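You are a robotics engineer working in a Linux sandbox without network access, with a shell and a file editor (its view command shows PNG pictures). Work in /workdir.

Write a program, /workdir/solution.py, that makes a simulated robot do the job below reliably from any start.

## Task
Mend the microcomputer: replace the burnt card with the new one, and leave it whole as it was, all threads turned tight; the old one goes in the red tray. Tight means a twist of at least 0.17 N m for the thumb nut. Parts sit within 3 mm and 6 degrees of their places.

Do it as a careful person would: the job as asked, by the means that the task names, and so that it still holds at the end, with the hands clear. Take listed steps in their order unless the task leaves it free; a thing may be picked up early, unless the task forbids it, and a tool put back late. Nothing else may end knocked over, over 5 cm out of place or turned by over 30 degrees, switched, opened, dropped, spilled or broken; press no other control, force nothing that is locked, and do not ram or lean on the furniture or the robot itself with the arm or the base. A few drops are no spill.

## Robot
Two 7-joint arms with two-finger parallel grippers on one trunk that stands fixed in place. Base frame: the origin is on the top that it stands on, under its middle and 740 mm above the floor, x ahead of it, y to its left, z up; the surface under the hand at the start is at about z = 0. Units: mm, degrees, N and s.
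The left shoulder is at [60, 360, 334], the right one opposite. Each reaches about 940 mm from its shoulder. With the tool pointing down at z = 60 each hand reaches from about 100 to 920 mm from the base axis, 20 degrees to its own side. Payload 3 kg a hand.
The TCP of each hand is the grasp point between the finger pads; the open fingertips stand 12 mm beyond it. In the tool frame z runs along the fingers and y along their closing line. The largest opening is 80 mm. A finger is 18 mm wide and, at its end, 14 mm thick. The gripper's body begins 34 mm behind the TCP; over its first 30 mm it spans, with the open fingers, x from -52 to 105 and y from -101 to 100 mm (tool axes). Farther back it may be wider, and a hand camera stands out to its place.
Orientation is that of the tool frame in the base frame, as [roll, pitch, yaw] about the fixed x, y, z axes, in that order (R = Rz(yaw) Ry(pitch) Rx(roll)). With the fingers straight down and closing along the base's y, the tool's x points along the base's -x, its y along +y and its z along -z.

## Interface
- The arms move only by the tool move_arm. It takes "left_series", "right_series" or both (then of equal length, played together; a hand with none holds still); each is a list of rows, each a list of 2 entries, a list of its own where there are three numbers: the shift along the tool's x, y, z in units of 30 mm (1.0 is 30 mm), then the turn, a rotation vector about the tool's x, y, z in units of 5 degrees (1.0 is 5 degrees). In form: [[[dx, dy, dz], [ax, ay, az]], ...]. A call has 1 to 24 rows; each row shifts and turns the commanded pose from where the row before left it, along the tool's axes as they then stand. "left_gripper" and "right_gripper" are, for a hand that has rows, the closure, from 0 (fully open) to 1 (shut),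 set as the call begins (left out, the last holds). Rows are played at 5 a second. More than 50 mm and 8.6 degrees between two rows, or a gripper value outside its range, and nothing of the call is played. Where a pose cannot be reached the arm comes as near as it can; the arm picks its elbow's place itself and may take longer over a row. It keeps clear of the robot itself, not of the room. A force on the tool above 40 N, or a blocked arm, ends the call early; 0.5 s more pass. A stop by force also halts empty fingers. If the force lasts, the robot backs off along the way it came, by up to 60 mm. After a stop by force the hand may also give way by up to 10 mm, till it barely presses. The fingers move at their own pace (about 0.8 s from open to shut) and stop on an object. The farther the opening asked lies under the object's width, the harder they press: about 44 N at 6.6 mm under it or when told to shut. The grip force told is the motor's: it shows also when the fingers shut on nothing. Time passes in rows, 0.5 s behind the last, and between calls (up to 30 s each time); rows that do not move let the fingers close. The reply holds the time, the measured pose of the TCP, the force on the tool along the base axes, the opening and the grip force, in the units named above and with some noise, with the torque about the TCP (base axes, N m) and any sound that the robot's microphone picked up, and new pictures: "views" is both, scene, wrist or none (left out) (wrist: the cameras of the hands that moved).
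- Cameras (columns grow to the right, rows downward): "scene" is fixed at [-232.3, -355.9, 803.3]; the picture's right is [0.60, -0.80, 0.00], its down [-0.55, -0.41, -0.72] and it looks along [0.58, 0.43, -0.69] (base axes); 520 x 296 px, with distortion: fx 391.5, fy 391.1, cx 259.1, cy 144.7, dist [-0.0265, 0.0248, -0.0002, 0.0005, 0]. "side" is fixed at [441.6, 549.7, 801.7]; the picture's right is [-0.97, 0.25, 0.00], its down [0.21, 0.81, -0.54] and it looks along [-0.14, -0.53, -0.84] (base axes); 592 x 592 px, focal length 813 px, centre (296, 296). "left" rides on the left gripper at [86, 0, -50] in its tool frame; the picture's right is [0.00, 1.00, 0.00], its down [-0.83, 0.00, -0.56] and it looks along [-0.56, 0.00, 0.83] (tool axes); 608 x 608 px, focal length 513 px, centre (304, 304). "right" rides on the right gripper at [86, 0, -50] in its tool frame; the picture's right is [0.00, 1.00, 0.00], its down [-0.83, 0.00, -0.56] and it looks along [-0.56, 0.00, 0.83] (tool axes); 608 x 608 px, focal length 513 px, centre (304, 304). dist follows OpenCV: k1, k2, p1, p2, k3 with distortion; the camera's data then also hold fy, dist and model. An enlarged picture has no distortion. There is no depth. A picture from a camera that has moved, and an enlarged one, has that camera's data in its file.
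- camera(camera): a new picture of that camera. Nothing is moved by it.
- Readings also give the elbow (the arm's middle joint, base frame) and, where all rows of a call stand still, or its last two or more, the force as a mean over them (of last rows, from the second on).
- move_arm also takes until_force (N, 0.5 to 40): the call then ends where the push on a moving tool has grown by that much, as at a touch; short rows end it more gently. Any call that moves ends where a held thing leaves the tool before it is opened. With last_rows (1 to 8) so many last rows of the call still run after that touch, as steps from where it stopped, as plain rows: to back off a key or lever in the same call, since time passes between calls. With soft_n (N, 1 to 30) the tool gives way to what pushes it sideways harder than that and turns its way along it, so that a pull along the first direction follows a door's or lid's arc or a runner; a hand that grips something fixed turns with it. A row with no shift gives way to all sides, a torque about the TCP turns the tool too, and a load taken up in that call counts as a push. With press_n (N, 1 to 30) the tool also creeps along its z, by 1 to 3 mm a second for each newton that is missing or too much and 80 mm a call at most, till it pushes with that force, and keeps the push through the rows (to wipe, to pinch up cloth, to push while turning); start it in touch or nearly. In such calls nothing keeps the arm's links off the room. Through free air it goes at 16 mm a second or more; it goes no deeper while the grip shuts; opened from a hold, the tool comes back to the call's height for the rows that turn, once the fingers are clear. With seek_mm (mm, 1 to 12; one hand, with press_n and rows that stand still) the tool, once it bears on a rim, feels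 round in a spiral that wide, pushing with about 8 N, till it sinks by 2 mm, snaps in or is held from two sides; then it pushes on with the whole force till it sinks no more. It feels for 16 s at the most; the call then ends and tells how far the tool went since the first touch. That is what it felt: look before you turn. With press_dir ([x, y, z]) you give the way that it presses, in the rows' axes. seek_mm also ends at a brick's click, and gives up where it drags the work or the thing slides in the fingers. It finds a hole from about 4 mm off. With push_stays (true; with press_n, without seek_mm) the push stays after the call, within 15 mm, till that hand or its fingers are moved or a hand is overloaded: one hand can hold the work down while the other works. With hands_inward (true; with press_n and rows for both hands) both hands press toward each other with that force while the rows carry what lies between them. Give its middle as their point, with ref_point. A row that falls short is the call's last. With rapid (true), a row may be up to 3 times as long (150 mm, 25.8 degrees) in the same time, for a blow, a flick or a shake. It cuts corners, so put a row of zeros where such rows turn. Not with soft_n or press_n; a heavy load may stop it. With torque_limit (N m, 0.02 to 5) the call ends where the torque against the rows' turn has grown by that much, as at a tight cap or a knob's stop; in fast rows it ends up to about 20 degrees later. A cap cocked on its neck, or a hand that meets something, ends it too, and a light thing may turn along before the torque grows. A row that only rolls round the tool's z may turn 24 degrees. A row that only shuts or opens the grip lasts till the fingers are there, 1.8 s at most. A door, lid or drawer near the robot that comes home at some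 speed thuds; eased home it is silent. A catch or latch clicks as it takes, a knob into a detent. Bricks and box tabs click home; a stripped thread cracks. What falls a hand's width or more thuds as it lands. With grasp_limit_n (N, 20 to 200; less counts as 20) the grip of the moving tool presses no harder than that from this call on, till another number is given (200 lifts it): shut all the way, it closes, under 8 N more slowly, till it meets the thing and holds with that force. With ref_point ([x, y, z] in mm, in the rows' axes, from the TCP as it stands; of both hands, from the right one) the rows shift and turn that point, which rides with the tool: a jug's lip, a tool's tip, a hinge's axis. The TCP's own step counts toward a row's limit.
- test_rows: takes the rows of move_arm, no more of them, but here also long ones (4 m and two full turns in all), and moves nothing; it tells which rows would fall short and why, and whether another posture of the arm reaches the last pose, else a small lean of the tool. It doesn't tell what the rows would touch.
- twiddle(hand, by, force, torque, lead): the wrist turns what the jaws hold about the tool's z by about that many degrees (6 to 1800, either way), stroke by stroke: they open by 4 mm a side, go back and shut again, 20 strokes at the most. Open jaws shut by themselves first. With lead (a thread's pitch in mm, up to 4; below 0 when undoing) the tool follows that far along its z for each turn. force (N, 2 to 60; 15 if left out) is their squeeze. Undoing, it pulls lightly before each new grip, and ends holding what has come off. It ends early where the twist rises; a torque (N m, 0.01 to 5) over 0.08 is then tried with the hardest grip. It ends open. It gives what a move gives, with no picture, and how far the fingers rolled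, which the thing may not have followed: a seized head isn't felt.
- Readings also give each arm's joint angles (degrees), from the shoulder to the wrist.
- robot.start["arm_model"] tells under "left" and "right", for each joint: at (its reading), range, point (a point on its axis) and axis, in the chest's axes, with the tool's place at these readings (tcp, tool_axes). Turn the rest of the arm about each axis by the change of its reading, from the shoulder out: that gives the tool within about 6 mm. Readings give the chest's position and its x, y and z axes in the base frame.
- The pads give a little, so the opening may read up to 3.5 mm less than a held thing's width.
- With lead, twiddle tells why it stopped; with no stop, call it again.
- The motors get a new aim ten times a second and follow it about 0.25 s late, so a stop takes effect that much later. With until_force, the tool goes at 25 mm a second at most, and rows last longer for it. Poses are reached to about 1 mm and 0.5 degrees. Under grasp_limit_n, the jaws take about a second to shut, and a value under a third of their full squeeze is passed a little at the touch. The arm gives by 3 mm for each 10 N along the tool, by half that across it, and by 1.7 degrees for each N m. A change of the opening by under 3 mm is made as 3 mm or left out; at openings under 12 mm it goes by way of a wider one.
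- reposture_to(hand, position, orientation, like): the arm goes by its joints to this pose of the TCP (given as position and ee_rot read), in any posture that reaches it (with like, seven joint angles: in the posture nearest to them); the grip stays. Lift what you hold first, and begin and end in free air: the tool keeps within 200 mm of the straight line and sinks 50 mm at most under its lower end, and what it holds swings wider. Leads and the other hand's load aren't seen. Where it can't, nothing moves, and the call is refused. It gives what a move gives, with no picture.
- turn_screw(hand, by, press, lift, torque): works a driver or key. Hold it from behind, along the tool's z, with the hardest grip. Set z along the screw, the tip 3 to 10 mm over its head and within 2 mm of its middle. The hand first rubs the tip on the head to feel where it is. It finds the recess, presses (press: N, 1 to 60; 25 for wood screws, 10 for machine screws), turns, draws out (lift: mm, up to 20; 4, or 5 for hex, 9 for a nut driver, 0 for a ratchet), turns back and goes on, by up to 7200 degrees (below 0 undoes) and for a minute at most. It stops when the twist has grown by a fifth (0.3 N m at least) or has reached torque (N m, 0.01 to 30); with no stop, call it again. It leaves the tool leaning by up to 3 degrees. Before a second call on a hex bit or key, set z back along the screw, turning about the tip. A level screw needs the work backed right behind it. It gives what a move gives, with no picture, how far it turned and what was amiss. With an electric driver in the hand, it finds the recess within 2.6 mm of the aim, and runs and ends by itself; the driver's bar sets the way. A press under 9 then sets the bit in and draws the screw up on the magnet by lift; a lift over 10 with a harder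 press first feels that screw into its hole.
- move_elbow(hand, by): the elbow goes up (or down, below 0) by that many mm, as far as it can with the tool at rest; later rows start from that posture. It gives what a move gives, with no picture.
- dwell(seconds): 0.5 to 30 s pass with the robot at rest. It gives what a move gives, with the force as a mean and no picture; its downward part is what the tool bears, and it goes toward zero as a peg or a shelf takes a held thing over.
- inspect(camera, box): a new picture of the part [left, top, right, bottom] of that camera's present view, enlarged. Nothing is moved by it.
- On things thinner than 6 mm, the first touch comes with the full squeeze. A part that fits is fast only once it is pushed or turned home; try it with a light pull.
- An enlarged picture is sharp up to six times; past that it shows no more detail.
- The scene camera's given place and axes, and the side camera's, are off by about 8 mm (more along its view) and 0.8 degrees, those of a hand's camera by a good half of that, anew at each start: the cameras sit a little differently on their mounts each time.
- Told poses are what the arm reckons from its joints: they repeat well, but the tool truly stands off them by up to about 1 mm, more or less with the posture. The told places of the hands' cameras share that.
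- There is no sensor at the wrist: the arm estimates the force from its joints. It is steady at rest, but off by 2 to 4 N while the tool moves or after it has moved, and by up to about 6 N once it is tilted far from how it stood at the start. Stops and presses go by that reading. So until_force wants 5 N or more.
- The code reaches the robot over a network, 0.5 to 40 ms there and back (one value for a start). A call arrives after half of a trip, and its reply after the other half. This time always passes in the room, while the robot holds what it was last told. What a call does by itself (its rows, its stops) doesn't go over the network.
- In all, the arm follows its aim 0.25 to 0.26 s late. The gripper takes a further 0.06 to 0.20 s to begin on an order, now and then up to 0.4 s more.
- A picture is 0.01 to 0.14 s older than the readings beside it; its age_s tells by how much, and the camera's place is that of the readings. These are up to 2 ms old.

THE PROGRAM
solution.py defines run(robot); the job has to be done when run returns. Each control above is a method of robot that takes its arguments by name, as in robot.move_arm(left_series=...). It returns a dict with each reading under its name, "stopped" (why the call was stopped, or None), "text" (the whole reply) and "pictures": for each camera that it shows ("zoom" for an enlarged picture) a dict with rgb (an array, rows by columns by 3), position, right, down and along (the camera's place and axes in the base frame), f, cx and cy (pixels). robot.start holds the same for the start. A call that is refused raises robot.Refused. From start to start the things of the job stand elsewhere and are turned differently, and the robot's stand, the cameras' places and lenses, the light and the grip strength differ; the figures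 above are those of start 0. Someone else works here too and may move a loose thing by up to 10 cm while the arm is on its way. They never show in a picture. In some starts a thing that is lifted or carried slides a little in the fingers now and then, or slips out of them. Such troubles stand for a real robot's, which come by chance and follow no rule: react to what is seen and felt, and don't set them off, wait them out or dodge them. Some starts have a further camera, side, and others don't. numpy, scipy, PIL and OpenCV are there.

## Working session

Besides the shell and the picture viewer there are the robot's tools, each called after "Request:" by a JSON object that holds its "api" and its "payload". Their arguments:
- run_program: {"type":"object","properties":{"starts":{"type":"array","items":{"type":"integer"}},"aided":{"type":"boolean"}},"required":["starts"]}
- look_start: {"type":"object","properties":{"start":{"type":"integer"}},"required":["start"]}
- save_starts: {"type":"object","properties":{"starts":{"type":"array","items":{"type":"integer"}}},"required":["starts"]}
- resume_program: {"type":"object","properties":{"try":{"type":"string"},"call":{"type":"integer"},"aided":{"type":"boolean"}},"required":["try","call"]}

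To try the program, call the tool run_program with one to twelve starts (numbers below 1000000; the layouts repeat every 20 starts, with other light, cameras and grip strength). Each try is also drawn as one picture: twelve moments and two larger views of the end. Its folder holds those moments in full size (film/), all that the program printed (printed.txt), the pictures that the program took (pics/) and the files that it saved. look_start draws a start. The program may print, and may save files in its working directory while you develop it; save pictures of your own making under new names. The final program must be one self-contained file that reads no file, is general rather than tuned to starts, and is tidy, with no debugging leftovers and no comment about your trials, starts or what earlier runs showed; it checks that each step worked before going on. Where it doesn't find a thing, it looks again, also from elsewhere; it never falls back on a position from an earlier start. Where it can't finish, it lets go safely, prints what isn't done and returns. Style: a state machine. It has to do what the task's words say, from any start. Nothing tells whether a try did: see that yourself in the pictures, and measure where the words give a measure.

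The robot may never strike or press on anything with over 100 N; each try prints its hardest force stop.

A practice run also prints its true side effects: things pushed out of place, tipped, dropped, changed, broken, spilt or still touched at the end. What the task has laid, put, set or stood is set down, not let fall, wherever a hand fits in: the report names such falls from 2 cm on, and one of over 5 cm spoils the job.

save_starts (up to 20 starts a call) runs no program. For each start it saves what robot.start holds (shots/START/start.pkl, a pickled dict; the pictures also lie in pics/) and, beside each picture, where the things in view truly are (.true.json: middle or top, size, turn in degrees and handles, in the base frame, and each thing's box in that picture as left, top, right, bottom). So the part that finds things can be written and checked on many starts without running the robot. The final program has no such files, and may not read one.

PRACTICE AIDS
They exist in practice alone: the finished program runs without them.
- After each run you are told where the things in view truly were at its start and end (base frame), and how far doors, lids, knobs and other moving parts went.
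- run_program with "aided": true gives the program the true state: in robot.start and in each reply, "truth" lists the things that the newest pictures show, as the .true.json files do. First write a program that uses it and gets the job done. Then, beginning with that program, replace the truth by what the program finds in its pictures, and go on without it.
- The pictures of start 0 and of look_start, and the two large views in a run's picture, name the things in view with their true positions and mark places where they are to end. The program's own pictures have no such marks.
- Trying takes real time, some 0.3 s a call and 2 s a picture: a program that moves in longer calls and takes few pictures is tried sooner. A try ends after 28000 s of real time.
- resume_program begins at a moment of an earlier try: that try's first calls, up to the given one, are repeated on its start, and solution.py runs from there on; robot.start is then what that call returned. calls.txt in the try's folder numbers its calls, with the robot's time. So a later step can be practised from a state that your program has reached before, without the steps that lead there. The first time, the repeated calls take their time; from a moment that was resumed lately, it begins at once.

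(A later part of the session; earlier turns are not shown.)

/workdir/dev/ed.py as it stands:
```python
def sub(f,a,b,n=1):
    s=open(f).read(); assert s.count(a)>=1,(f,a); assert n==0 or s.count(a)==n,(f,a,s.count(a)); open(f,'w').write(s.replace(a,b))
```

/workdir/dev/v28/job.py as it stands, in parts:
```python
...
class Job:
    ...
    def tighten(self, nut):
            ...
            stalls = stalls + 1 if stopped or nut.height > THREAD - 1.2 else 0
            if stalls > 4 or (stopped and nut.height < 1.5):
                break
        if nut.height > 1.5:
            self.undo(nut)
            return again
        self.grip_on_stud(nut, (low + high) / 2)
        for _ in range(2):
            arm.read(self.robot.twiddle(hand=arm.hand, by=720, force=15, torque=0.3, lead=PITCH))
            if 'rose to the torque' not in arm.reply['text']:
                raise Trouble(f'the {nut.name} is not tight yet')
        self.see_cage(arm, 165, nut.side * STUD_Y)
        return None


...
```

```bash
cd /workdir/dev; ./py <<'EOF'
from ed import sub
sub('job.py',"by=720, force=15, torque=0.3","by=720, force=nut.squeeze, torque=0.3")
EOF
for s in 138 141 130 136; do echo == $s; awk '/STATE put the lid aside/{f=1} /STATE pull/{f=0} /STATE put the lid on/{f=1} /STATE set the right/{f=0} f' ../runs/028_start$s/log.txt | grep -E '^  #[0-9]+ t' | awk '{split($5,a,"["); if (a[2]+0>330) print}' | sed -e 's/F\[[^]]*\] T[^ ]* w[^ ]*//' | cut -c1-150; done
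```

```text
== 138
  #157 t277.4 R swing<stand_by<withdraw p[439.9 -360.5 399.4] y0.0  q[0, -32, 0, 140, 0, 72, 0] 
  #159 t283.7 L swing<use<take p[439.3 359.3 400.1] y-0.3  q[0, -32, 0, 139, 0, 72, 0] 
  #170 t301.6 L travel<touch_bench<put_down p[461.5 503.9 171.5] y-90.2  q[27, -6, -48, 150, -7, 33, -104] 
  #171 t302.9 L travel<touch_bench<put_down p[470.6 514.3 55.1] y-90.3  q[17, 21, -31, 146, 35, 19, -136] 
  #172 t304.0 L raise_elbow<travel<touch_bench p[469.6 514.7 55.1] y-90.3  q[6, 19, -22, 147, 25, 17, -129] left hand out of reach, approached as far 
  #173 t304.9 L go<descend<travel p[468.7 515.8 47.3] y-89.9  q[5, 20, -21, 146, 26, 16, -130] 
  #174 t306.4 L feel<lower<touch_bench p[467.7 515.6 27.0] y-89.9  q[1, 23, -16, 145, 30, 13, -133] 
  #175 t309.3 L feel<lower<touch_bench p[468.0 515.8 17.6] y-89.9  q[0, 25, -14, 145, 31, 12, -134] stopped in row 12 (left hand): the force on the to
  #176 t310.2 L open<release<put_down p[467.9 515.7 17.5] y-89.9  q[0, 25, -14, 145, 31, 12, -134] 
  #177 t311.5 L go<release<put_down p[467.5 515.9 62.1] y-89.9  q[6, 17, -23, 147, 23, 17, -127] 
  #244 t434.1 R swing<stand_by<withdraw p[440.0 -360.7 399.8] y-0.0  q[0, -32, 0, 139, 0, 72, 0] 
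  #246 t441.1 L swing<use<see_cage p[439.7 360.6 399.8] y0.1  q[0, -32, 0, 140, 0, 72, 0] 
  #250 t451.0 L travel<take<fetch p[468.4 516.5 152.4] y-89.9  q[28, 0, -49, 149, 0, 30, -111] 
  #251 t452.6 L go<travel<take p[467.8 515.9 62.3] y-89.4  q[18, 19, -33, 146, 33, 19, -134] 
  #253 t453.7 L go<approach<grasp p[468.2 516.0 51.8] y-90.0  q[16, 21, -30, 146, 35, 18, -136] 
  #254 t455.4 L feel<approach<grasp p[468.1 516.0 25.0] y-89.5  q[11, 26, -24, 144, 41, 15, -141] the left forearm leant on something, up to 9 N
  #255 t457.1 L feel<approach<grasp p[467.8 515.7 16.3] y-89.5  q[9, 27, -22, 143, 43, 14, -142] the left forearm leant on something, up to 10 N
  #256 t458.1 L shut<grasp<take p[467.7 515.5 16.1] y-89.5  q[8, 27, -21, 143, 43, 14, -142] 
  #257 t460.0 L feel<lift<take p[467.9 515.6 31.9] y-89.5  q[11, 24, -25, 144, 39, 16, -139] 
  #259 t460.9 L go<rise<travel p[467.6 515.7 55.6] y-89.6  q[15, 20, -30, 146, 34, 18, -135] 
== 141
  #157 t277.3 R swing<stand_by<withdraw p[440.1 -360.2 400.2] y-0.2  q[0, -32, 0, 140, 0, 72, 0] 
  #159 t283.6 L swing<use<take p[439.7 359.9 400.1] y-0.1  q[0, -32, 0, 139, 0, 72, 0] 
  #170 t302.1 L travel<touch_bench<put_down p[418.3 429.9 312.5] y-90.0  q[31, -40, -39, 151, -27, 65, -78] 
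  #171 t305.3 L travel<touch_bench<put_down p[435.9 499.0 56.1] y-90.1  q[106, -21, -136, 151, -47, 19, -76] 
  #172 t306.3 L raise_elbow<travel<touch_bench p[435.5 499.4 56.7] y-90.1  q[114, -18, -143, 152, -39, 16, -81] left hand out of reach, approached as 
  #173 t307.2 L go<descend<travel p[436.2 500.0 47.1] y-90.1  q[116, -20, -146, 151, -43, 15, -79] 
  #174 t308.6 L feel<lower<touch_bench p[435.6 499.6 27.5] y-90.1  q[115, -25, -147, 148, -54, 16, -70] 
  #175 t311.3 L feel<lower<touch_bench p[435.6 499.5 17.6] y-89.7  q[111, -29, -144, 147, -63, 18, -64] stopped in row 11 (left hand): the force on th
  #176 t312.2 L open<release<put_down p[435.6 499.5 17.5] y-89.7  q[111, -29, -144, 147, -63, 18, -64] 
  #177 t313.4 L go<release<put_down p[435.9 500.0 62.3] y-89.7  q[100, -21, -131, 151, -49, 21, -74] 
  #248 t452.8 R swing<stand_by<withdraw p[439.6 -359.8 400.3] y-0.0  q[0, -32, 0, 139, 0, 72, 0] 
  #250 t459.1 L swing<use<see_cage p[440.2 359.9 400.3] y0.1  q[0, -32, 0, 139, 0, 72, 0] 
  #254 t469.8 L travel<take<fetch p[437.8 499.1 149.8] y-89.7  q[45, -10, -68, 154, -19, 30, -96] 
  #255 t470.7 L raise_elbow<travel<take p[437.7 499.0 149.8] y-89.6  q[45, -10, -68, 154, -19, 30, -96] left hand out of reach, approached as far as t
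  #256 t472.2 L go<travel<take p[435.2 499.9 61.3] y-89.7  q[30, 18, -42, 152, 43, 18, -141] 
  #258 t473.3 L go<approach<grasp p[435.6 499.6 52.9] y-89.6  q[28, 20, -39, 151, 46, 17, -143] the left forearm leant on something, up to 6 N
  #259 t475.1 L feel<approach<grasp p[434.9 500.0 24.0] y-89.6  q[20, 25, -30, 148, 55, 15, -150] the left forearm leant on something, up to 11 N
  #260 t476.6 L feel<approach<grasp p[436.0 500.1 18.0] y-89.6  q[20, 26, -30, 147, 57, 16, -152] the left forearm leant on something, up to 4 N
  #261 t477.8 L shut<grasp<take p[436.0 500.1 18.0] y-89.6  q[20, 26, -30, 147, 57, 15, -152] 
  #262 t479.7 L feel<lift<take p[435.6 499.7 33.5] y-89.7  q[24, 24, -33, 149, 52, 17, -148] 
  #264 t480.6 L go<rise<travel p[435.6 500.0 57.9] y-89.6  q[29, 19, -40, 151, 44, 18, -142] 
  #265 t486.3 L travel<close p[330.5 158.6 220.4] y-90.0  q[50, -28, -15, 164, -10, 43, -45] 
== 130
  #158 t285.7 R swing<stand_by<withdraw p[440.3 -360.4 399.8] y-0.0  q[0, -32, 0, 140, 0, 72, 0] 
  #160 t292.0 L swing<use<take p[439.5 359.6 400.2] y0.0  q[0, -32, 0, 140, 0, 72, 0] 
  #171 t309.0 L travel<touch_bench<put_down p[356.4 452.0 58.2] y-44.9  q[12, 6, -22, 169, 26, 5, -80] 
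  #172 t310.1 L go<descend<travel p[356.6 451.8 47.2] y-44.9  q[5, 9, -12, 167, 35, 3, -87] 
  #173 t311.6 L feel<lower<touch_bench p[355.6 452.0 26.9] y-44.9  q[-6, 14, 1, 165, 45, 0, -96] 
  #174 t314.1 L feel<lower<touch_bench p[355.9 451.8 18.1] y-45.3  q[-12, 17, 7, 164, 47, -3, -98] stopped in row 10 (left hand): the force on the too
  #175 t315.1 L open<release<put_down p[355.9 451.8 17.7] y-45.3  q[-12, 17, 7, 164, 47, -3, -98] 
  #176 t316.3 L go<release<put_down p[355.5 451.4 63.0] y-45.3  q[18, 4, -29, 170, 20, 5, -76] 
  #243 t435.6 R swing<stand_by<withdraw p[439.9 -360.0 399.4] y0.2  q[0, -32, 0, 139, 0, 72, 0] 
  #245 t441.9 L swing<use<see_cage p[439.9 359.8 399.9] y-0.1  q[0, -32, 0, 140, 0, 72, 0] 
  #249 t450.1 L travel<take<fetch p[354.0 452.3 148.2] y-45.6  q[5, -21, -29, 171, -20, 28, -49] 
  #250 t450.9 L raise_elbow<travel<take p[354.1 452.1 148.3] y-45.6  q[5, -21, -28, 171, -20, 28, -49] left hand out of reach, approached as far as th
  #251 t452.5 L go<travel<take p[355.7 451.7 62.6] y-45.7  q[16, 4, -27, 170, 22, 6, -79] 
  #253 t453.9 L go<approach<grasp p[355.4 450.8 52.2] y-45.7  q[11, 7, -19, 168, 31, 4, -84] 
  #254 t455.6 L feel<approach<grasp p[356.3 451.4 23.2] y-46.1  q[-7, 16, 2, 164, 46, -1, -98] 
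  #255 t457.1 L feel<approach<grasp p[355.6 451.0 17.7] y-45.6  q[-14, 17, 9, 164, 49, -3, -100] 
  #256 t458.6 L shut<grasp<take p[355.7 451.4 17.6] y-45.5  q[-13, 17, 8, 164, 49, -3, -100] 
  #257 t460.8 L feel<lift<take p[355.5 451.9 34.0] y-45.5  q[-4, 13, 0, 166, 45, 0, -96] 
  #259 t461.6 L go<rise<travel p[355.4 451.7 57.4] y-45.5  q[11, 6, -20, 169, 29, 4, -83] 
== 136
  #154 t268.6 R go<rise<travel p[337.9 243.9 149.7] y210.0  q[61, 31, 4, 102, -4, 44, -141] 
  #156 t274.8 R swing<stand_by<withdraw p[440.3 -360.3 400.1] y0.2  q[0, -32, 0, 139, 0, 72, 0] 
  #158 t281.2 L swing<use<take p[439.9 359.3 400.0] y0.1  q[0, -32, 0, 140, 0, 72, 0] 
  #169 t296.9 L travel<touch_bench<put_down p[389.0 340.1 56.4] y-30.0  q[19, 7, -12, 166, 13, 6, -35] 
  #170 t298.0 L go<descend<travel p[387.7 339.3 47.2] y-30.2  q[14, 9, -6, 166, 18, 4, -40] 
  #171 t299.5 L feel<lower<touch_bench p[388.9 340.3 27.2] y-30.1  q[10, 15, -1, 164, 21, 0, -41] 
  #172 t302.3 L feel<lower<touch_bench p[389.0 339.7 17.6] y-30.2  q[7, 17, 1, 164, 21, -1, -42] stopped in row 11 (left hand): the force on the tool 
  #173 t303.4 L open<release<put_down p[389.0 339.7 17.5] y-29.7  q[8, 17, 1, 164, 21, -1, -42] 
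  #174 t304.5 L go<release<put_down p[388.2 339.7 62.7] y-29.7  q[23, 5, -16, 167, 11, 7, -33] 
  #240 t419.7 R swing<stand_by<withdraw p[440.1 -360.3 400.0] y-0.3  q[0, -32, 0, 140, 0, 72, 0] 
  #242 t426.1 L swing<use<see_cage p[440.2 359.5 399.9] y-0.2  q[0, -32, 0, 139, 0, 72, 0] 
  #246 t433.8 L travel<take<fetch p[388.4 340.5 149.4] y-30.1  q[16, -16, -15, 168, -8, 27, -21] 
  #247 t435.3 L go<travel<take p[389.9 340.8 62.8] y-30.1  q[18, 5, -12, 167, 6, 7, -31] 
  #249 t436.5 L go<approach<grasp p[388.6 340.3 52.6] y-30.1  q[14, 8, -7, 166, 12, 4, -35] 
  #250 t438.2 L feel<approach<grasp p[389.4 339.4 23.4] y-30.1  q[6, 16, 0, 164, 16, 0, -38] 
  #251 t439.6 L feel<approach<grasp p[389.4 340.1 18.0] y-30.1  q[6, 17, 1, 164, 16, -1, -38] 
  #252 t440.7 L shut<grasp<take p[389.3 340.0 18.1] y-30.1  q[6, 17, 1, 164, 16, 0, -38] 
  #253 t442.6 L feel<lift<take p[389.2 339.9 33.8] y-30.1  q[11, 13, -3, 164, 20, 2, -41] 
  #255 t443.3 L go<rise<travel p[389.5 340.1 57.3] y-30.1  q[19, 7, -12, 166, 13, 6, -36] 
```

```bash
cd /workdir/dev; ls; wc -l vis.py lidvis.py arm.py things.py room.py job.py; cat build.py
```

```text
_t.py
arm.bak
arm.py
base.py
build.py
build.sh
dbg.py
e1.py
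e10.py
e2.py
e3.py
e4.py
e5.py
e6.py
e7.py
e8.py
e9.py
ed.py
h_cards.py
h_drop.py
h_n.py
h_n2.py
h_short.py
h_t1.py
h_tw.py
job.bak
job.py
kin.py
lg.sh
lib.py
lidvis.py
lq.sh
mont.py
old
parts
pe.py
pio.py
pm.py
py
room.py
sm.py
t1.py
t10.py
t2.py
t20.py
t21.py
t22.py
t23.py
t24.py
t25.py
t26.py
t27.py
t28.py
t3.py
t4.py
t5.py
t6.py
t7.py
t8.py
t9.py
things.bak
things.bak2
things.py
tools.py
v28
vis.bak2
vis.py
vis_old.py
   348 vis.py
    71 lidvis.py
   260 arm.py
   457 things.py
   120 room.py
   841 job.py
  2097 total
import sys,re,pickle,base64,py_compile
a=sys.argv[1:]
parts=open('/workdir/dev/parts').read().split()
src=''.join(open('/workdir/dev/'+f).read() for f in parts)
if a[:1]==['final']:
    src=''.join(l for l in src.splitlines(True) if not l.rstrip().endswith('#dev'))
else:
    src+=open('/workdir/dev/dbg.py').read()
    for x in a:
        if x.endswith('.py'): src+='\n\n'+open(x).read()
        if x.endswith('.bin'):
            st=pickle.load(open('/workdir/shots/0/start.pkl','rb')); st.pop('pictures',None)
            src+="\nBLOB = %r\n"%base64.b64encode(pickle.dumps((open(x,'rb').read(),st))).decode()
open('/workdir/solution.py','w').write(src)
compile(src,'solution.py','exec'); print(len(src.splitlines()),'lines')
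```

```bash
cd /workdir/dev; cat arm.py
```

```text
POINT_DOWN = turn('y', 180)
STILL = [[0, 0, 0], [0, 0, 0]]
FINGERTIP, EYE = 13.3, np.array([86, 0, -50])
BENCH_DEPTH = 630.0
HAND_BODY = np.vstack([block((-20, 20), (-101, 101), (-34, -34), 20), block((-52, -52), (-18, 18), (-85, -45), 20),
                       block((66, 110), (-24, 24), (-62, -36), 26), block((-30, 30), (-101, 101), (-100, -100), 40)]
                      + [arc((0, 0, z), radius, count=16).points for radius, z in ((88, -105), (70, -170), (70, -250))])


class Trouble(Exception):
    """A step did not go as it should."""


def hand_pose(x, y, z, yaw=0.0, tilt=0.0):
    """Fingers down; at yaw 0 they close along y. A tilt of 34 makes the camera look straight down."""
    return pose((x, y, z), turn('z', yaw) @ POINT_DOWN @ turn('y', tilt))


def lean_of(hold):
    """The tilt of the hand at which a thing held like this is upright."""
    return np.degrees(np.arctan2(hold[0, 2], -hold[2, 2]))


def finger_cloud(opening):
    finger = block((-9, 9), (opening / 2 + 2, opening / 2 + 14), (-8, FINGERTIP), 12)
    return np.vstack([finger, finger * (1, -1, 1)])


def rubbing(tools, opening, pillars):
    """For each tool pose, how much the fingers meet or pinch some pillars (x, y, half length, half width, top)."""
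    swept = block((-9, 9), (-opening / 2 - 14, opening / 2 + 14), (-20, FINGERTIP - 1), 4)
    x, y, z = np.moveaxis(carry_each(tools, swept), -1, 0)
    gaps = np.min([np.max([np.abs(x - u) - length, np.abs(y - v) - width, z - top], 0) for u, v, length, width, top in pillars], 0)
    return np.sqrt(np.sum(np.maximum(2 - gaps, 0), 1))


class Arm:
    """One arm with its gripper and hand camera. `load` is the thing it holds, `hold` that thing's pose in the tool."""

    def __init__(self, robot, hand):
        self.robot, self.hand = robot, hand
        self.sense = 1 if hand == 'right' else -1
        model = robot.start['arm_model'][hand]
        chest = pose(robot.start['chest position'], np.transpose(robot.start['chest axes']))
        self.pivots, self.axes = carry(chest, model['point']), model['axis'] @ chest[:3, :3].T
        self.home, self.home_angles = chest @ pose(model['tcp'], np.transpose(model['tool_axes'])), model['at']
        self.limits = np.transpose(model['range'])
        self.shoulder = self.pivots[0, :2]
        self.mount = self.load = self.hold = None
        self.barred, self.twisted, self.gripped = [], False, 0.0
        self.read(robot.start)

    def read(self, reply):
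        self.reply = reply
        self.T = pose(reply[self.hand + '_position'],
                      Rot.from_euler('xyz', reply[self.hand + '_ee_rot'], degrees=True).as_matrix())
        self.width, self.force = reply[self.hand + '_width'], reply[self.hand + '_wrist_force']
        trace(self)  #dev
        if self.load and (self.width < 0.6 * self.gripped - 0.2 or 'left the tool' in (reply['stopped'] or '')):
            thing, self.load = self.load, None
            thing.lose(self.T @ self.hold)
            raise Trouble(f'the {thing.name} slipped out of the fingers')
        return reply['stopped']

    @property
    def z(self):
        return self.T[2, 3]

    @property
    def cloud(self):
        """Points on the hand and its load, in the tool frame."""
        return np.vstack([HAND_BODY, finger_cloud(self.width)] + ([carry(self.hold, self.load.cloud)] if self.load else []))

    def bearing(self, p):
        """Direction and distance of a point from the shoulder's upright axis."""
        d = np.asarray(p)[..., :2] - self.shoulder
        return np.degrees(np.arctan2(d[..., 1], d[..., 0])), np.hypot(d[..., 0], d[..., 1])

    def roll_range(self, p):
        """The lowest and highest yaw that the wrist allows at a point."""
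        middle = self.bearing(p)[0] + 45 * self.sense
        return middle - 140, middle + 140

    def heading(self, T):
        """The yaw of a tool pose, counted so that the wrist never has to pass its stop."""
        middle = np.mean(self.roll_range(T[..., :3, 3]), 0)
        return middle + wrap(np.degrees(np.arctan2(-T[..., 0, 1], T[..., 1, 1])) - middle)

    def strain(self, T):
        """A cost for tool poses near the arm's limits, the robot itself or the back of the bench; infinite beyond them."""
        wrist = T[..., :3, 3] - 207 * T[..., :3, 2]
        radius = self.bearing(wrist)[1]
        outward = np.degrees(np.arcsin(np.sum(T[..., :2, 2] * (wrist[..., :2] - self.shoulder), -1) / radius))
        bend = (radius - 330) / 9 + (wrist[..., 2] - 207) / 7 - outward
        trunk, other = (np.linalg.norm(wrist[..., :2] - place, axis=-1) for place in (0, self.shoulder * (1, -1)))
        roll = np.abs(self.heading(T) - np.mean(self.roll_range(T[..., :3, 3]), 0))
        cost = (10 * (ramp(radius, 325, 280) + ramp(radius, 690, 760) + ramp(roll, 115, 145)) + roll / 60
                + 20 * (ramp(trunk, 160, 110) + ramp(other, 270, 170) + ramp(bend, 10, -25)))
        within = (radius > 280) & (radius < 760) & (roll < 145) & (bend > -28)
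        return np.where(within & (other > 210) & (wrist[..., 0] < BENCH_DEPTH - 70), cost, np.inf)

    def tool_at(self, angles):
        T = pose()
        turns = Rot.from_rotvec(self.axes * np.subtract(angles, self.home_angles)[:, None], degrees=True)
        for pivot, R in zip(self.pivots, turns.as_matrix()):
            T = T @ pose(pivot - R @ pivot, R)
        return T @ self.home

    def posture(self, T):
        """Joint angles that reach a tool pose with the elbow uppermost, or None."""
        if np.isinf(self.strain(T)):
            return None

        def errors(angles):
            miss = inv(T) @ self.tool_at(angles)
            return np.r_[miss[:3, 3], 3 * Rot.from_matrix(miss[:3, :3]).as_rotvec(degrees=True), 0.03 * angles[2]]

        direction = self.bearing(carry(T, (0, 0, -207)))[0]
        start = np.array([self.sense * direction, 0, 0, 130, 0, 50, self.sense * (direction - self.heading(T))])
        low, high = self.limits.copy()
        low[[2, 4, 5]], high[[2, 4]] = (-25, -75, -28), (25, 75)
        found = least_squares(errors, np.clip(start, low + 1, high - 1), bounds=(low, high), x_scale=30, max_nfev=30)
        return found.x if np.abs(found.fun[:6]).max() < 1 else None

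    def reaches(self, T):
        """True if the arm can come down on a pose, and has not failed to get to one like it before."""
        if sum(np.linalg.norm((T - other)[:2, 3]) < 45 and angle_between(T, other) < 22 for other in self.barred) > 1:
            return False
        return self.posture(T) is not None and self.posture(raised(T, 70)) is not None

    def path(self, ends, step, finer=1):
        """Poses along the straight line between two, or along an arc where the line passes too near the shoulder."""
        places = np.array([T[:3, 3] for T in ends])
        yaws = [self.heading(T) for T in ends]
        leans = [turn('z', -yaw) @ T[:3, :3] for yaw, T in zip(yaws, ends)]
        lean = Rot.from_matrix(leans[0].T @ leans[1]).as_rotvec()
        angle = abs(yaws[1] - yaws[0]) + np.degrees(np.linalg.norm(lean))
        count = finer * int(np.ceil(max(np.linalg.norm(places[1] - places[0]) / step, angle / 8.4, 1)))
        points = np.linspace(*places, count + 1)
        directions, radii = self.bearing(places)
        if self.bearing(points)[1].min() < min(320, *radii) - 2:
            directions, radii = np.radians(np.linspace(*directions, count + 1)), np.linspace(*radii, count + 1)
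            points[:, :2] = self.shoulder + radii[:, None] * np.c_[np.cos(directions), np.sin(directions)]
        return np.array([pose(point, turn('z', np.interp(s, (0, 1), yaws)) @ leans[0] @ Rot.from_rotvec(s * lean).as_matrix())
                         for point, s in zip(points, np.linspace(0, 1, count + 1))])

    def play(self, rows, opening=None, **options):
        """Plays rows. Returns why they were stopped, or None."""
        if opening is not None:
            options[self.hand + '_gripper'] = float(1 - opening / 80)
        for start in range(0, len(rows), 24):
            stopped = self.read(self.robot.move_arm(**{self.hand + '_series': rows[start:start + 24]}, **options))
            if stopped or 'out of reach' in self.reply['text']:
                return stopped
        return None

    def rows(self, path, step):
        """The rows that lead from the present pose through all of a path but its first pose."""
        poses, rows = [self.T], []
        for T in path[1:]:
            count = int(np.ceil(max(distance(T, poses[-1]) / (1.3 * step), angle_between(T, poses[-1]) / 8.55))) or 1
            turned = Rot.from_matrix(poses[-1][:3, :3].T @ T[:3, :3]).as_rotvec() / count
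            for point in np.linspace(poses[-1][:3, 3], T[:3, 3], count + 1)[1:]:
                rows.append([(carry(inv(poses[-1]), point) / 30).tolist(), (np.degrees(turned) / 5).tolist()])
                poses.append(pose(point, poses[-1][:3, :3] @ Rot.from_rotvec(turned).as_matrix()))
        return rows

    def follow(self, path, step, **options):
        """Moves along a path. True if something stopped the hand; where the arm falls short, it goes back."""
        if self.play(self.rows(path, step), **options):
            return True
        if distance(self.T, path[-1]) > 8 or angle_between(self.T, path[-1]) > 5:
            self.barred += [path[-1]] * (2 if distance(self.T, path[-1]) < 40 else 1)
            self.twisted = True
            reached = np.argmin([distance(self.T, T) + angle_between(self.T, T) for T in path])
            self.play(self.rows(path[reached::-1], step), until_force=9)
            raise Trouble(f'the {self.hand} hand did not get where it was sent')
        return False

    def go_along(self, path, step, **options):
        if self.follow(path, step, **options):
            raise Trouble(f'something was in the way of the {self.hand} hand')

    def go(self, goal, step=35.0, **options):
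        """Moves through free air."""
        self.go_along(self.path((self.T, goal), step), step, **options)

    def descend(self, goal):
        """Moves toward a pose near things, ready to stop."""
        self.go(goal, 5, until_force=9)

    def settle(self, goal):
        """Comes down on a pose in short moves, each of which corrects what the one before missed."""
        for height in (5, 2, 0):
            self.go(raised(goal, height), 5)

    def feel(self, goal, force=6.0, step=2.0, **options):
        """Moves slowly toward a pose. True if something stopped the hand on the way."""
        return self.follow(self.path((self.T, goal), step), step, until_force=force, **options)

    def ease_on(self, goal, force, step, within):
        """Lowers a load with a hole, feeling round if it bears on the stud. True if it ends this near to the pose."""
        self.feel(goal, force, step)
        if self.z > goal[2, 3] + within:
            self.play([STILL] * 2, press_n=6, seek_mm=3)
        return self.z <= goal[2, 3] + within

    def rise(self, z, step=35.0):
        if self.z < z - 1:
            self.go(raised(self.T, z - self.z), step)

    def raise_elbow(self):
        """Brings the elbow uppermost again if it has sagged to one side."""
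        toward_wrist = self.bearing(carry(self.T, (0, 0, -207)))[0]
        toward_elbow, radius = self.bearing(self.reply[self.hand + '_elbow'])
        if radius * abs(np.sin(np.radians(toward_elbow - toward_wrist))) > 50:
            self.read(self.robot.move_elbow(hand=self.hand, by=300))

    def swing(self, goal):
        """Moves by the joints, high over everything, into the posture with the elbow uppermost."""
        angles = self.posture(goal)
        if angles is None:
            raise Trouble(f'a place is out of the {self.hand} arm\'s reach')
        self.read(self.robot.reposture_to(
            hand=self.hand, position=goal[:3, 3].tolist(), like=angles.tolist(),
            orientation=Rot.from_matrix(goal[:3, :3]).as_euler('xyz', degrees=True).tolist()))
        self.twisted = False

    def round_shoulder(self, direction, radius):
        x, y = self.shoulder + radius * turn('z', direction * self.sense)[:2, 0]
        return hand_pose(x, y, 400, direction * self.sense)

    def stand_by(self):
        """Swings the raised arm out to its own side, out of the other's way."""
        self.swing(self.round_shoulder(0, 380))
        self.swing(self.round_shoulder(-85, 590))

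    def roll_to(self, yaw, **options):
        """Turns about the fingers' axis. Returns why it was stopped, or None."""
        degrees = self.heading(self.T) - yaw
        count = int(np.ceil(abs(degrees) / 23.9)) or 1
        return self.play([[[0, 0, 0], [0, 0, degrees / count / 5]]] * count, **options)

    def open(self, opening):
        self.load = None
        self.play([STILL], opening)

    def shut(self, thing):
        """Grips a thing. True if the fingers stopped at about its width."""
        self.play([STILL], 0, grasp_limit_n=thing.squeeze)
        return 0.6 * thing.width < self.width < thing.width + 4

    def look(self, at_load=False):
        """A new picture, in which the fingers count as screens; so does the load, unless it is what is looked at."""
        screens = [(FINGER, self.T @ pose(R=turn('z', side)) @ pose((0, self.width / 2, 0))) for side in (0, 180)]
        if self.load and not at_load:
            screens += [(solid, self.T @ self.hold) for solid in self.load.solids]
        return View(self.robot.camera(camera=self.hand)['pictures'][self.hand], self.mount, screens)
```

```bash
cd /workdir/dev; sed -n 1,430p job.py
```

```text
STAND, STANDING_TOP = block((-42, 42), (-24, 24), (-32, -32)), 76.0
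STAND_PILLARS = [(0, 0, 44, 22, -66), (-36.5, 0, 3.5, 5, -32), (36.5, 0, 3.5, 5, -32)]
PITCH, THREAD = 1.0, 6.3
LOW_TILTS, PIVOT_LEANS, SLANT = (-20, 50), (-32, 57), 15.0
PRESS_OPENING, GIVE = 12.0, 0.3


class Job:
    """The state machine and what it knows of the bench."""
    PATIENCE = 12

    def __init__(self, robot):
        self.robot = robot
        self.left, self.right = Arm(robot, 'left'), Arm(robot, 'right')
        self.arm, self.room, self.stand, self.slot, self.presses = self.left, None, None, None, 0
        self.misses, self.doubts, self.looked_from = [], [], []
        self.cage, self.lid, self.tray = Cage('cage'), Lid('lid'), Tray('red tray')
        self.old, self.new = BurntCard('burnt card', self.cage), Card('new card', self.cage)
        self.nuts = right, left = Nut('right nut', -1), Nut('left nut', 1)
        self.old.twin, self.new.twin, right.twin, left.twin = self.new, self.old, left, right
        # A nut is turned by the arm from the other side, whose wrist has room to roll there.
        self.usual = {right: self.left, left: self.right, self.lid: self.left, self.old: self.left, self.new: self.right}
        self.states = {
            'survey the bench': (self.survey,),
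            'undo the right nut': (self.undo, right),
            'put the right nut aside': (self.park, right),
            'undo the left nut': (self.undo, left),
            'put the left nut aside': (self.park, left),
            'put the lid aside': (self.park, self.lid),
            'pull the burnt card': (self.pull,),
            'lay the burnt card in the tray': (self.scrap,),
            'put the new card in its slot': (self.insert,),
            'press the new card home': (self.seat,),
            'put the lid on': (self.close,),
            'set the right nut on its stud': (self.set_nut, right),
            'tighten the right nut': (self.tighten, right),
            'set the left nut on its stud': (self.set_nut, left),
            'tighten the left nut': (self.tighten, left),
            'take the hands away': (self.withdraw,),
        }

    def run(self, state='survey the bench'):
        """Each state checks its own result. It returns a state to go back to, or None to go on; trouble repeats it."""
        names, entries = list(self.states), Counter()
        while state:
            entries[state] += 1
            if entries[state] > self.PATIENCE:
                return self.give_up(names[names.index(state):])
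            action, *things = self.states[state]
            mark(self, state)  #dev
            try:
                state = action(*things) or (names + [None])[names.index(state) + 1]
            except (Trouble, self.robot.Refused) as trouble:
                print(f'{state}: {trouble}')
                note('TROUBLE', state, trouble)  #dev
                self.back_off()
        print('The microcomputer is mended.')

    def trying(self):
        return suppress(Trouble, self.robot.Refused)

    def back_off(self):
        """Gets the hand free after trouble, and the arm into a good posture."""
        arm = self.arm
        with self.trying():
            if not arm.load and 8 < arm.width < 45:
                arm.open(arm.width + 10)
            if arm.z < 170:
                self.lift() if arm.load else arm.feel(raised(arm.T, 45), 12, 5)
        with self.trying():
            if arm.twisted and self.room:
                arm.raise_elbow()
                for goal in (raised(arm.T, 320 - arm.z), self.over_cage(arm, 320)):
                    if arm.z < 290:
                        arm.play(arm.rows(arm.path((arm.T, goal), 20), 20), until_force=9)
                if arm.z > 240:
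                    arm.swing(self.over_cage(arm, 320))

    def give_up(self, undone):
        arm = self.arm
        with self.trying():
            if arm.load:
                self.put_down()
        with self.trying():
            if arm.load:
                arm.feel(raised(arm.T, -arm.z), 6, 4)
        with self.trying():
            if arm.load:
                self.release()
        with self.trying():
            self.withdraw()
        print('Not done:', '; '.join(undone))

    # Moving about

    def over_cage(self, arm, z, y=0.0):
        """A tool pose above the cage, with the camera on the arm's own side."""
        return self.cage.last @ hand_pose(0, y, z - LID_TOP, 90 * arm.sense)

    def route(self, stops, step):
        """A path from the hand through some poses, raised over whatever stands under it, with its cost."""
        arm = self.arm
        path = np.vstack([arm.T[None]] + [arm.path(ends, step, 3)[1:] for ends in zip([arm.T] + stops, stops)])
        safe = self.room.safe_heights(path, arm.cloud)
        safe = safe + 10 if arm.load else np.maximum(safe, 150)
        safe = np.minimum(np.maximum.accumulate(safe), np.maximum.accumulate(safe[::-1])[::-1])
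        path[:, 2, 3] = np.maximum(path[:, 2, 3], maximum_filter1d(safe, 7, mode='nearest'))
        strain = np.minimum(arm.strain(path), 100)
        return safe.max() + 6 * (strain.max() + strain.mean()) + len(path) / 2, path

    def travel(self, goal, **options):
        """Brings the working hand to a pose: up, across and down. Where room is tight, it turns at a point off the line."""
        arm = self.arm
        step = 25 if arm.load else 35
        routes = [self.route([goal], step)]
        if routes[0][0] > 280:
            points = [point for radius in (70, 140) for point in arc((arm.T + goal)[:3, 3] / 2, radius, count=8).points]
            routes += [self.route([pose(point, arm.T[:3, :3]), pose(point, goal[:3, :3]), goal], step) for point in points]
        note('    routes', np.round([cost for cost, _ in routes])) if len(routes) > 1 else None  #dev
        path = min(routes, key=first)[1]
        arm.rise(path[0, 2, 3], step)
        arm.go_along(path[::3], step, **options)
        arm.raise_elbow()
        if arm.z > goal[2, 3] + 2:
            arm.descend(goal) if arm.load else arm.go(goal, 20)

    def other(self, arm):
        return self.right if arm is self.left else self.left

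    def use(self, arm):
        """Makes this the working arm."""
        if arm is not self.arm:
            self.withdraw()
            self.arm = arm
            arm.swing(arm.round_shoulder(0, 380))
            arm.swing(self.over_cage(arm, 360))
        if arm.mount is None:
            self.calibrate()
        return arm

    def withdraw(self):
        if self.room:
            self.travel(self.over_cage(self.arm, 360))
        self.arm.stand_by()

    # Looking

    def found(self, thing, T):
        """Notes where a thing is, and with it whatever it stands in or carries."""
        thing.T = thing.last = upright(*T[:3, 3], yaw_of(T)) if tilt_of(T) < thing.level else T
        self.room.place(thing.name, carry(T, thing.cloud))
        compare(thing)  #dev
        if thing is self.new and tilt_of(T) < 10 and abs(T[2, 3] - STANDING_TOP) < 8:
            self.stand = upright(*T[:2, 3], STANDING_TOP, yaw_of(T))
            self.room.place('stand', carry(self.stand, STAND))
        if thing is self.cage and self.cage.closed:
            self.found(self.lid, T)
            for nut in self.nuts:
                if nut.height is not None:
                    self.on_stud(nut, nut.height)

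    def stud(self, nut, height):
        """The pose of a nut on its stud, this high above its seat."""
        return self.cage.T @ pose((0, nut.side * STUD_Y, nut.LENGTH + height))

    def on_stud(self, nut, height):
        nut.height = height
        self.found(nut, self.stud(nut, height))

    def spot_cage(self, views):
        """Finds the closed cage roughly, in pictures by a camera that is not calibrated yet."""
        guesses = [guess for view in views for guess in self.lid.guesses([view], None, SEEMING_HEIGHTS)]
        if not guesses:
            raise Trouble('the microcomputer cannot be found')
        T = max(guesses, key=first)[1]
        self.cage.last = upright(*T[:2, 3], LID_TOP, yaw_of(T))

    def calibrate(self):
        """Finds where the working hand's camera truly sits, from three views of the closed lid."""
        arm, views = self.arm, []
        arm.go(self.over_cage(arm, 300))
        self.spot_cage([arm.look()])
        arm.go(self.over_cage(arm, 220))
        middle = arm.heading(arm.T)
        for yaw in (middle - 90 * arm.sense, middle + 90 * arm.sense, middle):
            arm.roll_to(yaw)
            views.append(arm.look())
        result = calibrate(views, self.cage.last)
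        if result is None:
            raise Trouble('the lid is not seen clearly')
        arm.mount, self.cage.T = result
        self.cage.last = self.cage.T
        note('    mount', show(arm.mount))  #dev

    def confirm(self, thing):
        """Checks that a thing is still where it was, and measures it anew. Returns the picture.

        A thing that was doubted in a place and then found there again is merely hidden from here.
        """
        view, before = self.arm.look(), thing.T
        merit, T = thing.measure(view)
        if merit < 0.5:
            if any(distance(before, doubt) < 3 for doubt in self.doubts):
                return view
            self.doubts.append(before)
            thing.lose()
            raise Trouble(f'the {thing.name} is not where it was')
        self.found(thing, T)
        if distance(T, before) > 10:
            raise Trouble(f'the {thing.name} has moved')
        return view

    def see_cage(self, arm, z, y=0.0):
        """Measures the cage, which stands loose, with the arm that is to work on it."""
        self.locate(self.cage)
        self.travel(self.over_cage(self.use(arm), z, y))
        return self.confirm(self.cage)

    def regard(self):
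        """Measures how the load lies in the fingers."""
        arm, thing = self.arm, self.arm.load
        share, hold = thing.fit_in_hand(arm.look(at_load=True), arm.T, arm.hold)
        if share > 0.5:
            arm.hold = hold
        note('    hold', show(arm.hold), 'lean %.1f share %.2f' % (lean_of(arm.hold), share)); compare(thing, arm.T @ arm.hold)  #dev

    def views_of(self, place, height):
        """Pictures of a place from two sides, by an arm that can take them; none if neither can."""
        wanted = np.array([upright(*place, yaw) @ pose(R=turn('y', tilt)) @ hand_pose(64 - 0.45 * height, 0, height)
                           for yaw in range(0, 360, 20) for tilt in (0, -15, 20, 40)])
        for arm in [self.arm] if self.arm.load else [self.arm, self.other(self.arm)]:
            tools = wanted.copy()
            tools[:, 2, 3] = np.maximum(tools[:, 2, 3], self.room.safe_heights(tools, arm.cloud))
            eyes = carry_each(tools, EYE[None])[:, 0]
            sights = (eyes - place) / np.linalg.norm(eyes - place, axis=1)[:, None]
            hidden = self.room.gap(np.linspace(place, eyes, 16, axis=1)[:, 2:], 4) < 0
            costs = (arm.strain(tools) + (tools - wanted)[:, 2, 3] / 8 + 12 * hidden + 5 * np.arccos(-tools[:, 2, 2].clip(-1, 1))
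                     + np.abs(arm.heading(tools) - arm.heading(arm.T)) / 90
                     + 2 * sum(np.linalg.norm(eyes - eye, axis=1) < 40 for eye in self.looked_from))
            chosen = []
            for k in np.argsort(costs)[:np.sum(costs < 22)]:
                if np.all(sights[chosen] @ sights[k] < 0.9) and arm.reaches(tools[k]):
                    chosen.append(k)
                if len(chosen) == 2:
                    self.use(arm)
                    self.looked_from += list(eyes[chosen])
                    return [self.travel(T, opening=None if arm.load else 80) or arm.look() for T in tools[chosen]]
        return []

    def places_to_examine(self, thing):
        """Under its last place; then wherever something like it shows, over wider and wider rings about that."""
        near, tried = thing.middle, []
        yield np.r_[near[:2], min(near[2], self.room.height(near[None], 12) + 15)]
        for radius, count in ((0, 1), (170, 6), (340, 10)):
            places = arc(near * (1, 1, 0), radius, count=count).points
            for place in places[self.room.height(places[:, None], 0) < Room.WALL]:
                for score, T in thing.candidates(self.views_of(place, 290))[:4]:
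                    spot = carry(T, thing.centre)
                    if np.linalg.norm(spot - place) < 220 and all(np.linalg.norm(spot - other) > 25 for other in tried):
                        tried.append(spot)
                        yield spot

    def locate(self, thing):
        """Seeks a thing that is lost. A nut may turn out to have fallen on its stud."""
        if thing.T is not None or thing is self.arm.load:
            return
        self.looked_from, best = [], (0, None)
        for count, place in enumerate(self.places_to_examine(thing)):
            best = max(best, thing.identify(self.views_of(place, 150), place), key=first)
            note('    examine', thing.name, place, round(best[0], 2), show(best[1]))  #dev
            if best[0] > max(1.13 - 0.03 * count, 1):
                break
        if best[0] < 0.95:
            raise Trouble(f'the {thing.name} cannot be found')
        self.found(thing, best[1])
        if thing in self.nuts and thing.bottom > LID_TOP - 5 and tilt_of(thing.T) < 20:
            self.see_cage(self.arm, 200)
            offset = carry(inv(self.stud(thing, 0)), thing.T[:3, 3])
            if np.hypot(*offset[:2]) < 4 and offset[2] < THREAD + 3:
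                self.on_stud(thing, offset[2])

    # Taking and putting

    def able(self, thing, arm, hold):
        """True if this arm can bring a thing to its place, holding it this way round."""
        if thing in (self.lid, self.new):
            goal = self.cage.last if thing is self.lid else self.cage.slot(self.slot)
            yaw = arm.heading(goal @ inv(hold))
            return np.isfinite(arm.strain(hand_pose(*goal[:3, 3], yaw)))
        return arm is self.usual[thing]

    def hindrance(self, thing, arm, hold):
        """0 for a hold in which a thing can go to its place; else a cost for the changes of grip it needs."""
        lean, across = lean_of(hold), abs(hold[1, 2])
        beyond = max(thing.leans[0] - lean, lean - thing.leans[1], 0)
        turning = 30 + beyond / 3 + 30 * (thing is self.new and not self.can_pivot(thing, arm, hold))
        awry = 90 * across * (across > 0.3) + 100 * thing.is_pinched(hold)
        return 30 * (not self.able(thing, arm, hold)) + turning * (beyond > 0) + awry

    def can_pivot(self, thing, arm, hold):
        by_tab = thing is self.new and not thing.is_pinched(hold)
        return by_tab and self.able(thing, arm, hold) and PIVOT_LEANS[0] < lean_of(hold) < PIVOT_LEANS[1]

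    def tightness(self, thing, tools, opening):
        """Of some tool poses at a thing, those that the hand fits in, each with a cost for how little room the fingers have."""
        tools = np.reshape(tools, (-1, 4, 4))
        self.room.remove(thing.name)
        crowding = np.maximum(*(self.room.crowding(drawn_back(tools, back), opening) for back in (0, 25)))
        self.room.place(thing.name, carry(thing.T, thing.cloud))
        tools, costs = tools[crowding < 100], crowding[crowding < 100]
        for T, pillars in ((self.cage.last, self.cage.pillars), (self.stand, STAND_PILLARS)):
            costs = costs + (0 if T is None else 3 * rubbing(inv(T) @ tools, opening, pillars))
        return zip(costs, tools)

    def plan_grip(self, thing):
        """The arm and tool pose of the best way to take a thing, and its tightness."""
        options = []
        for tight, T in self.tightness(thing, thing.grips(thing.T), thing.opening):
            hold = inv(T) @ thing.T
            aside = carry(inv(hold), (0, 0, thing.depth))[1]
            cost = tight + 0.15 * abs(lean_of(hold)) + 30 * abs(hold[1, 2]) + 2 * abs(aside) + 12 * self.missed(T, 15, 12)
            options += [(cost + arm.strain(T) + 8 * (arm is not self.usual[thing]) + self.hindrance(thing, arm, hold), arm, T, tight)
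                        for arm in (self.left, self.right)]
        for cost, arm, T, tight in sorted(options, key=first):
            if arm.reaches(T) and arm.reaches(drawn_back(T, 45)):
                note('    grip', arm.hand, round(cost, 1), 'tight', round(tight), show(T))  #dev
                return arm, T, tight
        return None, None, np.inf

    def missed(self, T, shift, angle):
        """How often the hand has failed at a pose about like this one."""
        return sum(distance(T, miss) < shift and angle_between(T, miss) < angle for miss in self.misses)

    def plan_drag(self, thing):
        """The arm and the tool poses for drawing a thing along the bench to where it can be gripped; None for both if none."""
        room, flat = self.room, thing.laid_flat(thing.T)
        room.remove(thing.name)
        ways, costs = room.ways_out(carry(flat, thing.cloud))
        grips = (ways[:, -1:] @ np.array(thing.grips(flat))[::5]).reshape(-1, 4, 4)
        ease = room.crowding(grips, thing.opening) + np.minimum(self.left.strain(grips), self.right.strain(grips))
        costs += np.minimum(ease.reshape(len(ways), -1).min(1), 120)
        tools = np.array([drawn_back(hand_pose(*pad + (4 + abs(tilt) / 4) * UP, yaw, tilt), FINGERTIP)
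                          for pad in carry(thing.T, thing.pads) for yaw in range(0, 360, 10) for tilt in (0, -20, 20, 35, 50)])
        tools = tools[room.crowding(tools, PRESS_OPENING) < 100]
        awkward = 30 * (1 + tools[:, 2, 2]) + [8 * self.missed(T, 12, 180) for T in tools]
        options = []
        for k in np.argsort(costs)[:60]:
            paths = (ways[k, ::3, None] @ tools).reshape(-1, 4, 4)
            crowding = room.crowding(paths, PRESS_OPENING).reshape(5, -1).max(0)
            for arm in (self.left, self.right):
                total = costs[k] + awkward + crowding + arm.strain(paths).reshape(5, -1).max(0) + 3 * (arm is not self.arm)
                options += [(total[j], arm, ways[k] @ tools[j]) for j in np.argsort(total)[:4] if total[j] < 260 and crowding[j] < 100]
        room.place(thing.name, carry(thing.T, thing.cloud))
        for cost, arm, path in sorted(options, key=first):
            if abs(arm.heading(path[-1]) - arm.heading(path[0])) < 90 and arm.reaches(path[0]) and arm.reaches(path[-1]):
                note('    drag', arm.hand, round(cost, 1), show(path[0]), show(path[-1]))  #dev
                return arm, path
        return None, None

    def drag(self, thing):
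        """Presses the fingertips on a thing and draws it out into the open. False if there is no way to."""
        arm, path = self.plan_drag(thing)
        if arm is None:
            return False
        self.use(arm)
        self.travel(raised(path[0], 45), opening=PRESS_OPENING)
        self.misses.append(path[0])
        thing.lose()
        if not arm.feel(raised(path[0], 8), 7, 5) and not arm.feel(raised(path[0], -14), 5, 1.2):
            raise Trouble(f'the fingers missed the {thing.name}')
        way = path @ inv(path[0])
        arm.play(arm.rows(way @ arm.T, 2.5), press_n=5, press_dir=(-arm.T[2, :3]).tolist())
        thing.lose(way[-1] @ thing.laid_flat(thing.last))
        arm.go(raised(arm.T, 45), 15)
        return True

    def plan_pinch(self, card, worst):
        """The arm, tool pose and opening of the best way to take a card by its faces, if that is less tight than `worst`."""
        options = []
        for opening in (13, 20):
            for tight, T in self.tightness(card, card.pinches(card.T, opening), opening):
                tight += 20 * self.missed(T, 10, 180)
                bite = np.sum(np.all(np.abs(carry(inv(T) @ card.T, card.body)) < (9, 20, FINGERTIP), 1))
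                options += [(tight + 500 / bite + arm.strain(T) + 3 * (arm is not self.arm), arm, T, opening)
                            for arm in (self.left, self.right) if tight < worst]
        for cost, arm, T, opening in sorted(options, key=first):
            if arm.reaches(T) and arm.reaches(drawn_back(T, 45)):
                note('    pinch', arm.hand, round(cost, 1), 'worst', round(min(worst, 999)), opening, show(T))  #dev
                return arm, T, opening
        return None, None, None

    def fish(self, card, worst):
        """Draws a card that is wedged in the cage out by its faces, and lays it on the bench. False if there is no way to."""
        arm, grip, opening = self.plan_pinch(card, worst) if isinstance(card, Card) else (None,) * 3
        if arm is None:
            return False
        self.use(arm)
        self.travel(drawn_back(grip, 45), opening=opening)
        self.approach(grip)
        self.misses.append(grip)
        arm.shut(card)
        if arm.width < 0.3 or arm.feel(raised(arm.T, 90), 10, 2.5):
            arm.open(opening)
            card.lose()
            raise Trouble(f'the {card.name} cannot be drawn out of the cage')
        card.T = raised(card.T, 90)
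        self.hold(card)
        low = hand_pose(0, 0, 40)
        spot = self.room.free_spot([(arm, low)], block((-50, 50), (-60, 60), (0, 0)), card.opening)
        if spot is None:
            raise Trouble(f'there is no room for the {card.name}')
        self.travel(raised(spot @ low, 70))
        arm.feel(spot @ low, 5, 2)
        self.release(steady=False)
        return True

    def lies_loose(self, thing):
        """True unless a thing is in or on the cage, or is a card that stands in its stand."""
        outside = np.any(np.abs(carry(inv(self.cage.last) @ thing.T, thing.cloud.mean(0))[:2]) > (44, 80))
        return outside and (tilt_of(thing.T) > 12 or not isinstance(thing, Card))

    def take(self, thing):
        """Grips and lifts a thing. Where the hand has no room, or keeps missing it, it is brought into the open first."""
        for moves in range(4):
            self.locate(thing)
            arm, grip, tight = self.plan_grip(thing)
            tight += 30 * self.missed(grip, 25, 180) if arm else 0
            if tight < 55 or moves == 3 or not (self.drag(thing) if self.lies_loose(thing) else self.fish(thing, tight - 10)):
```

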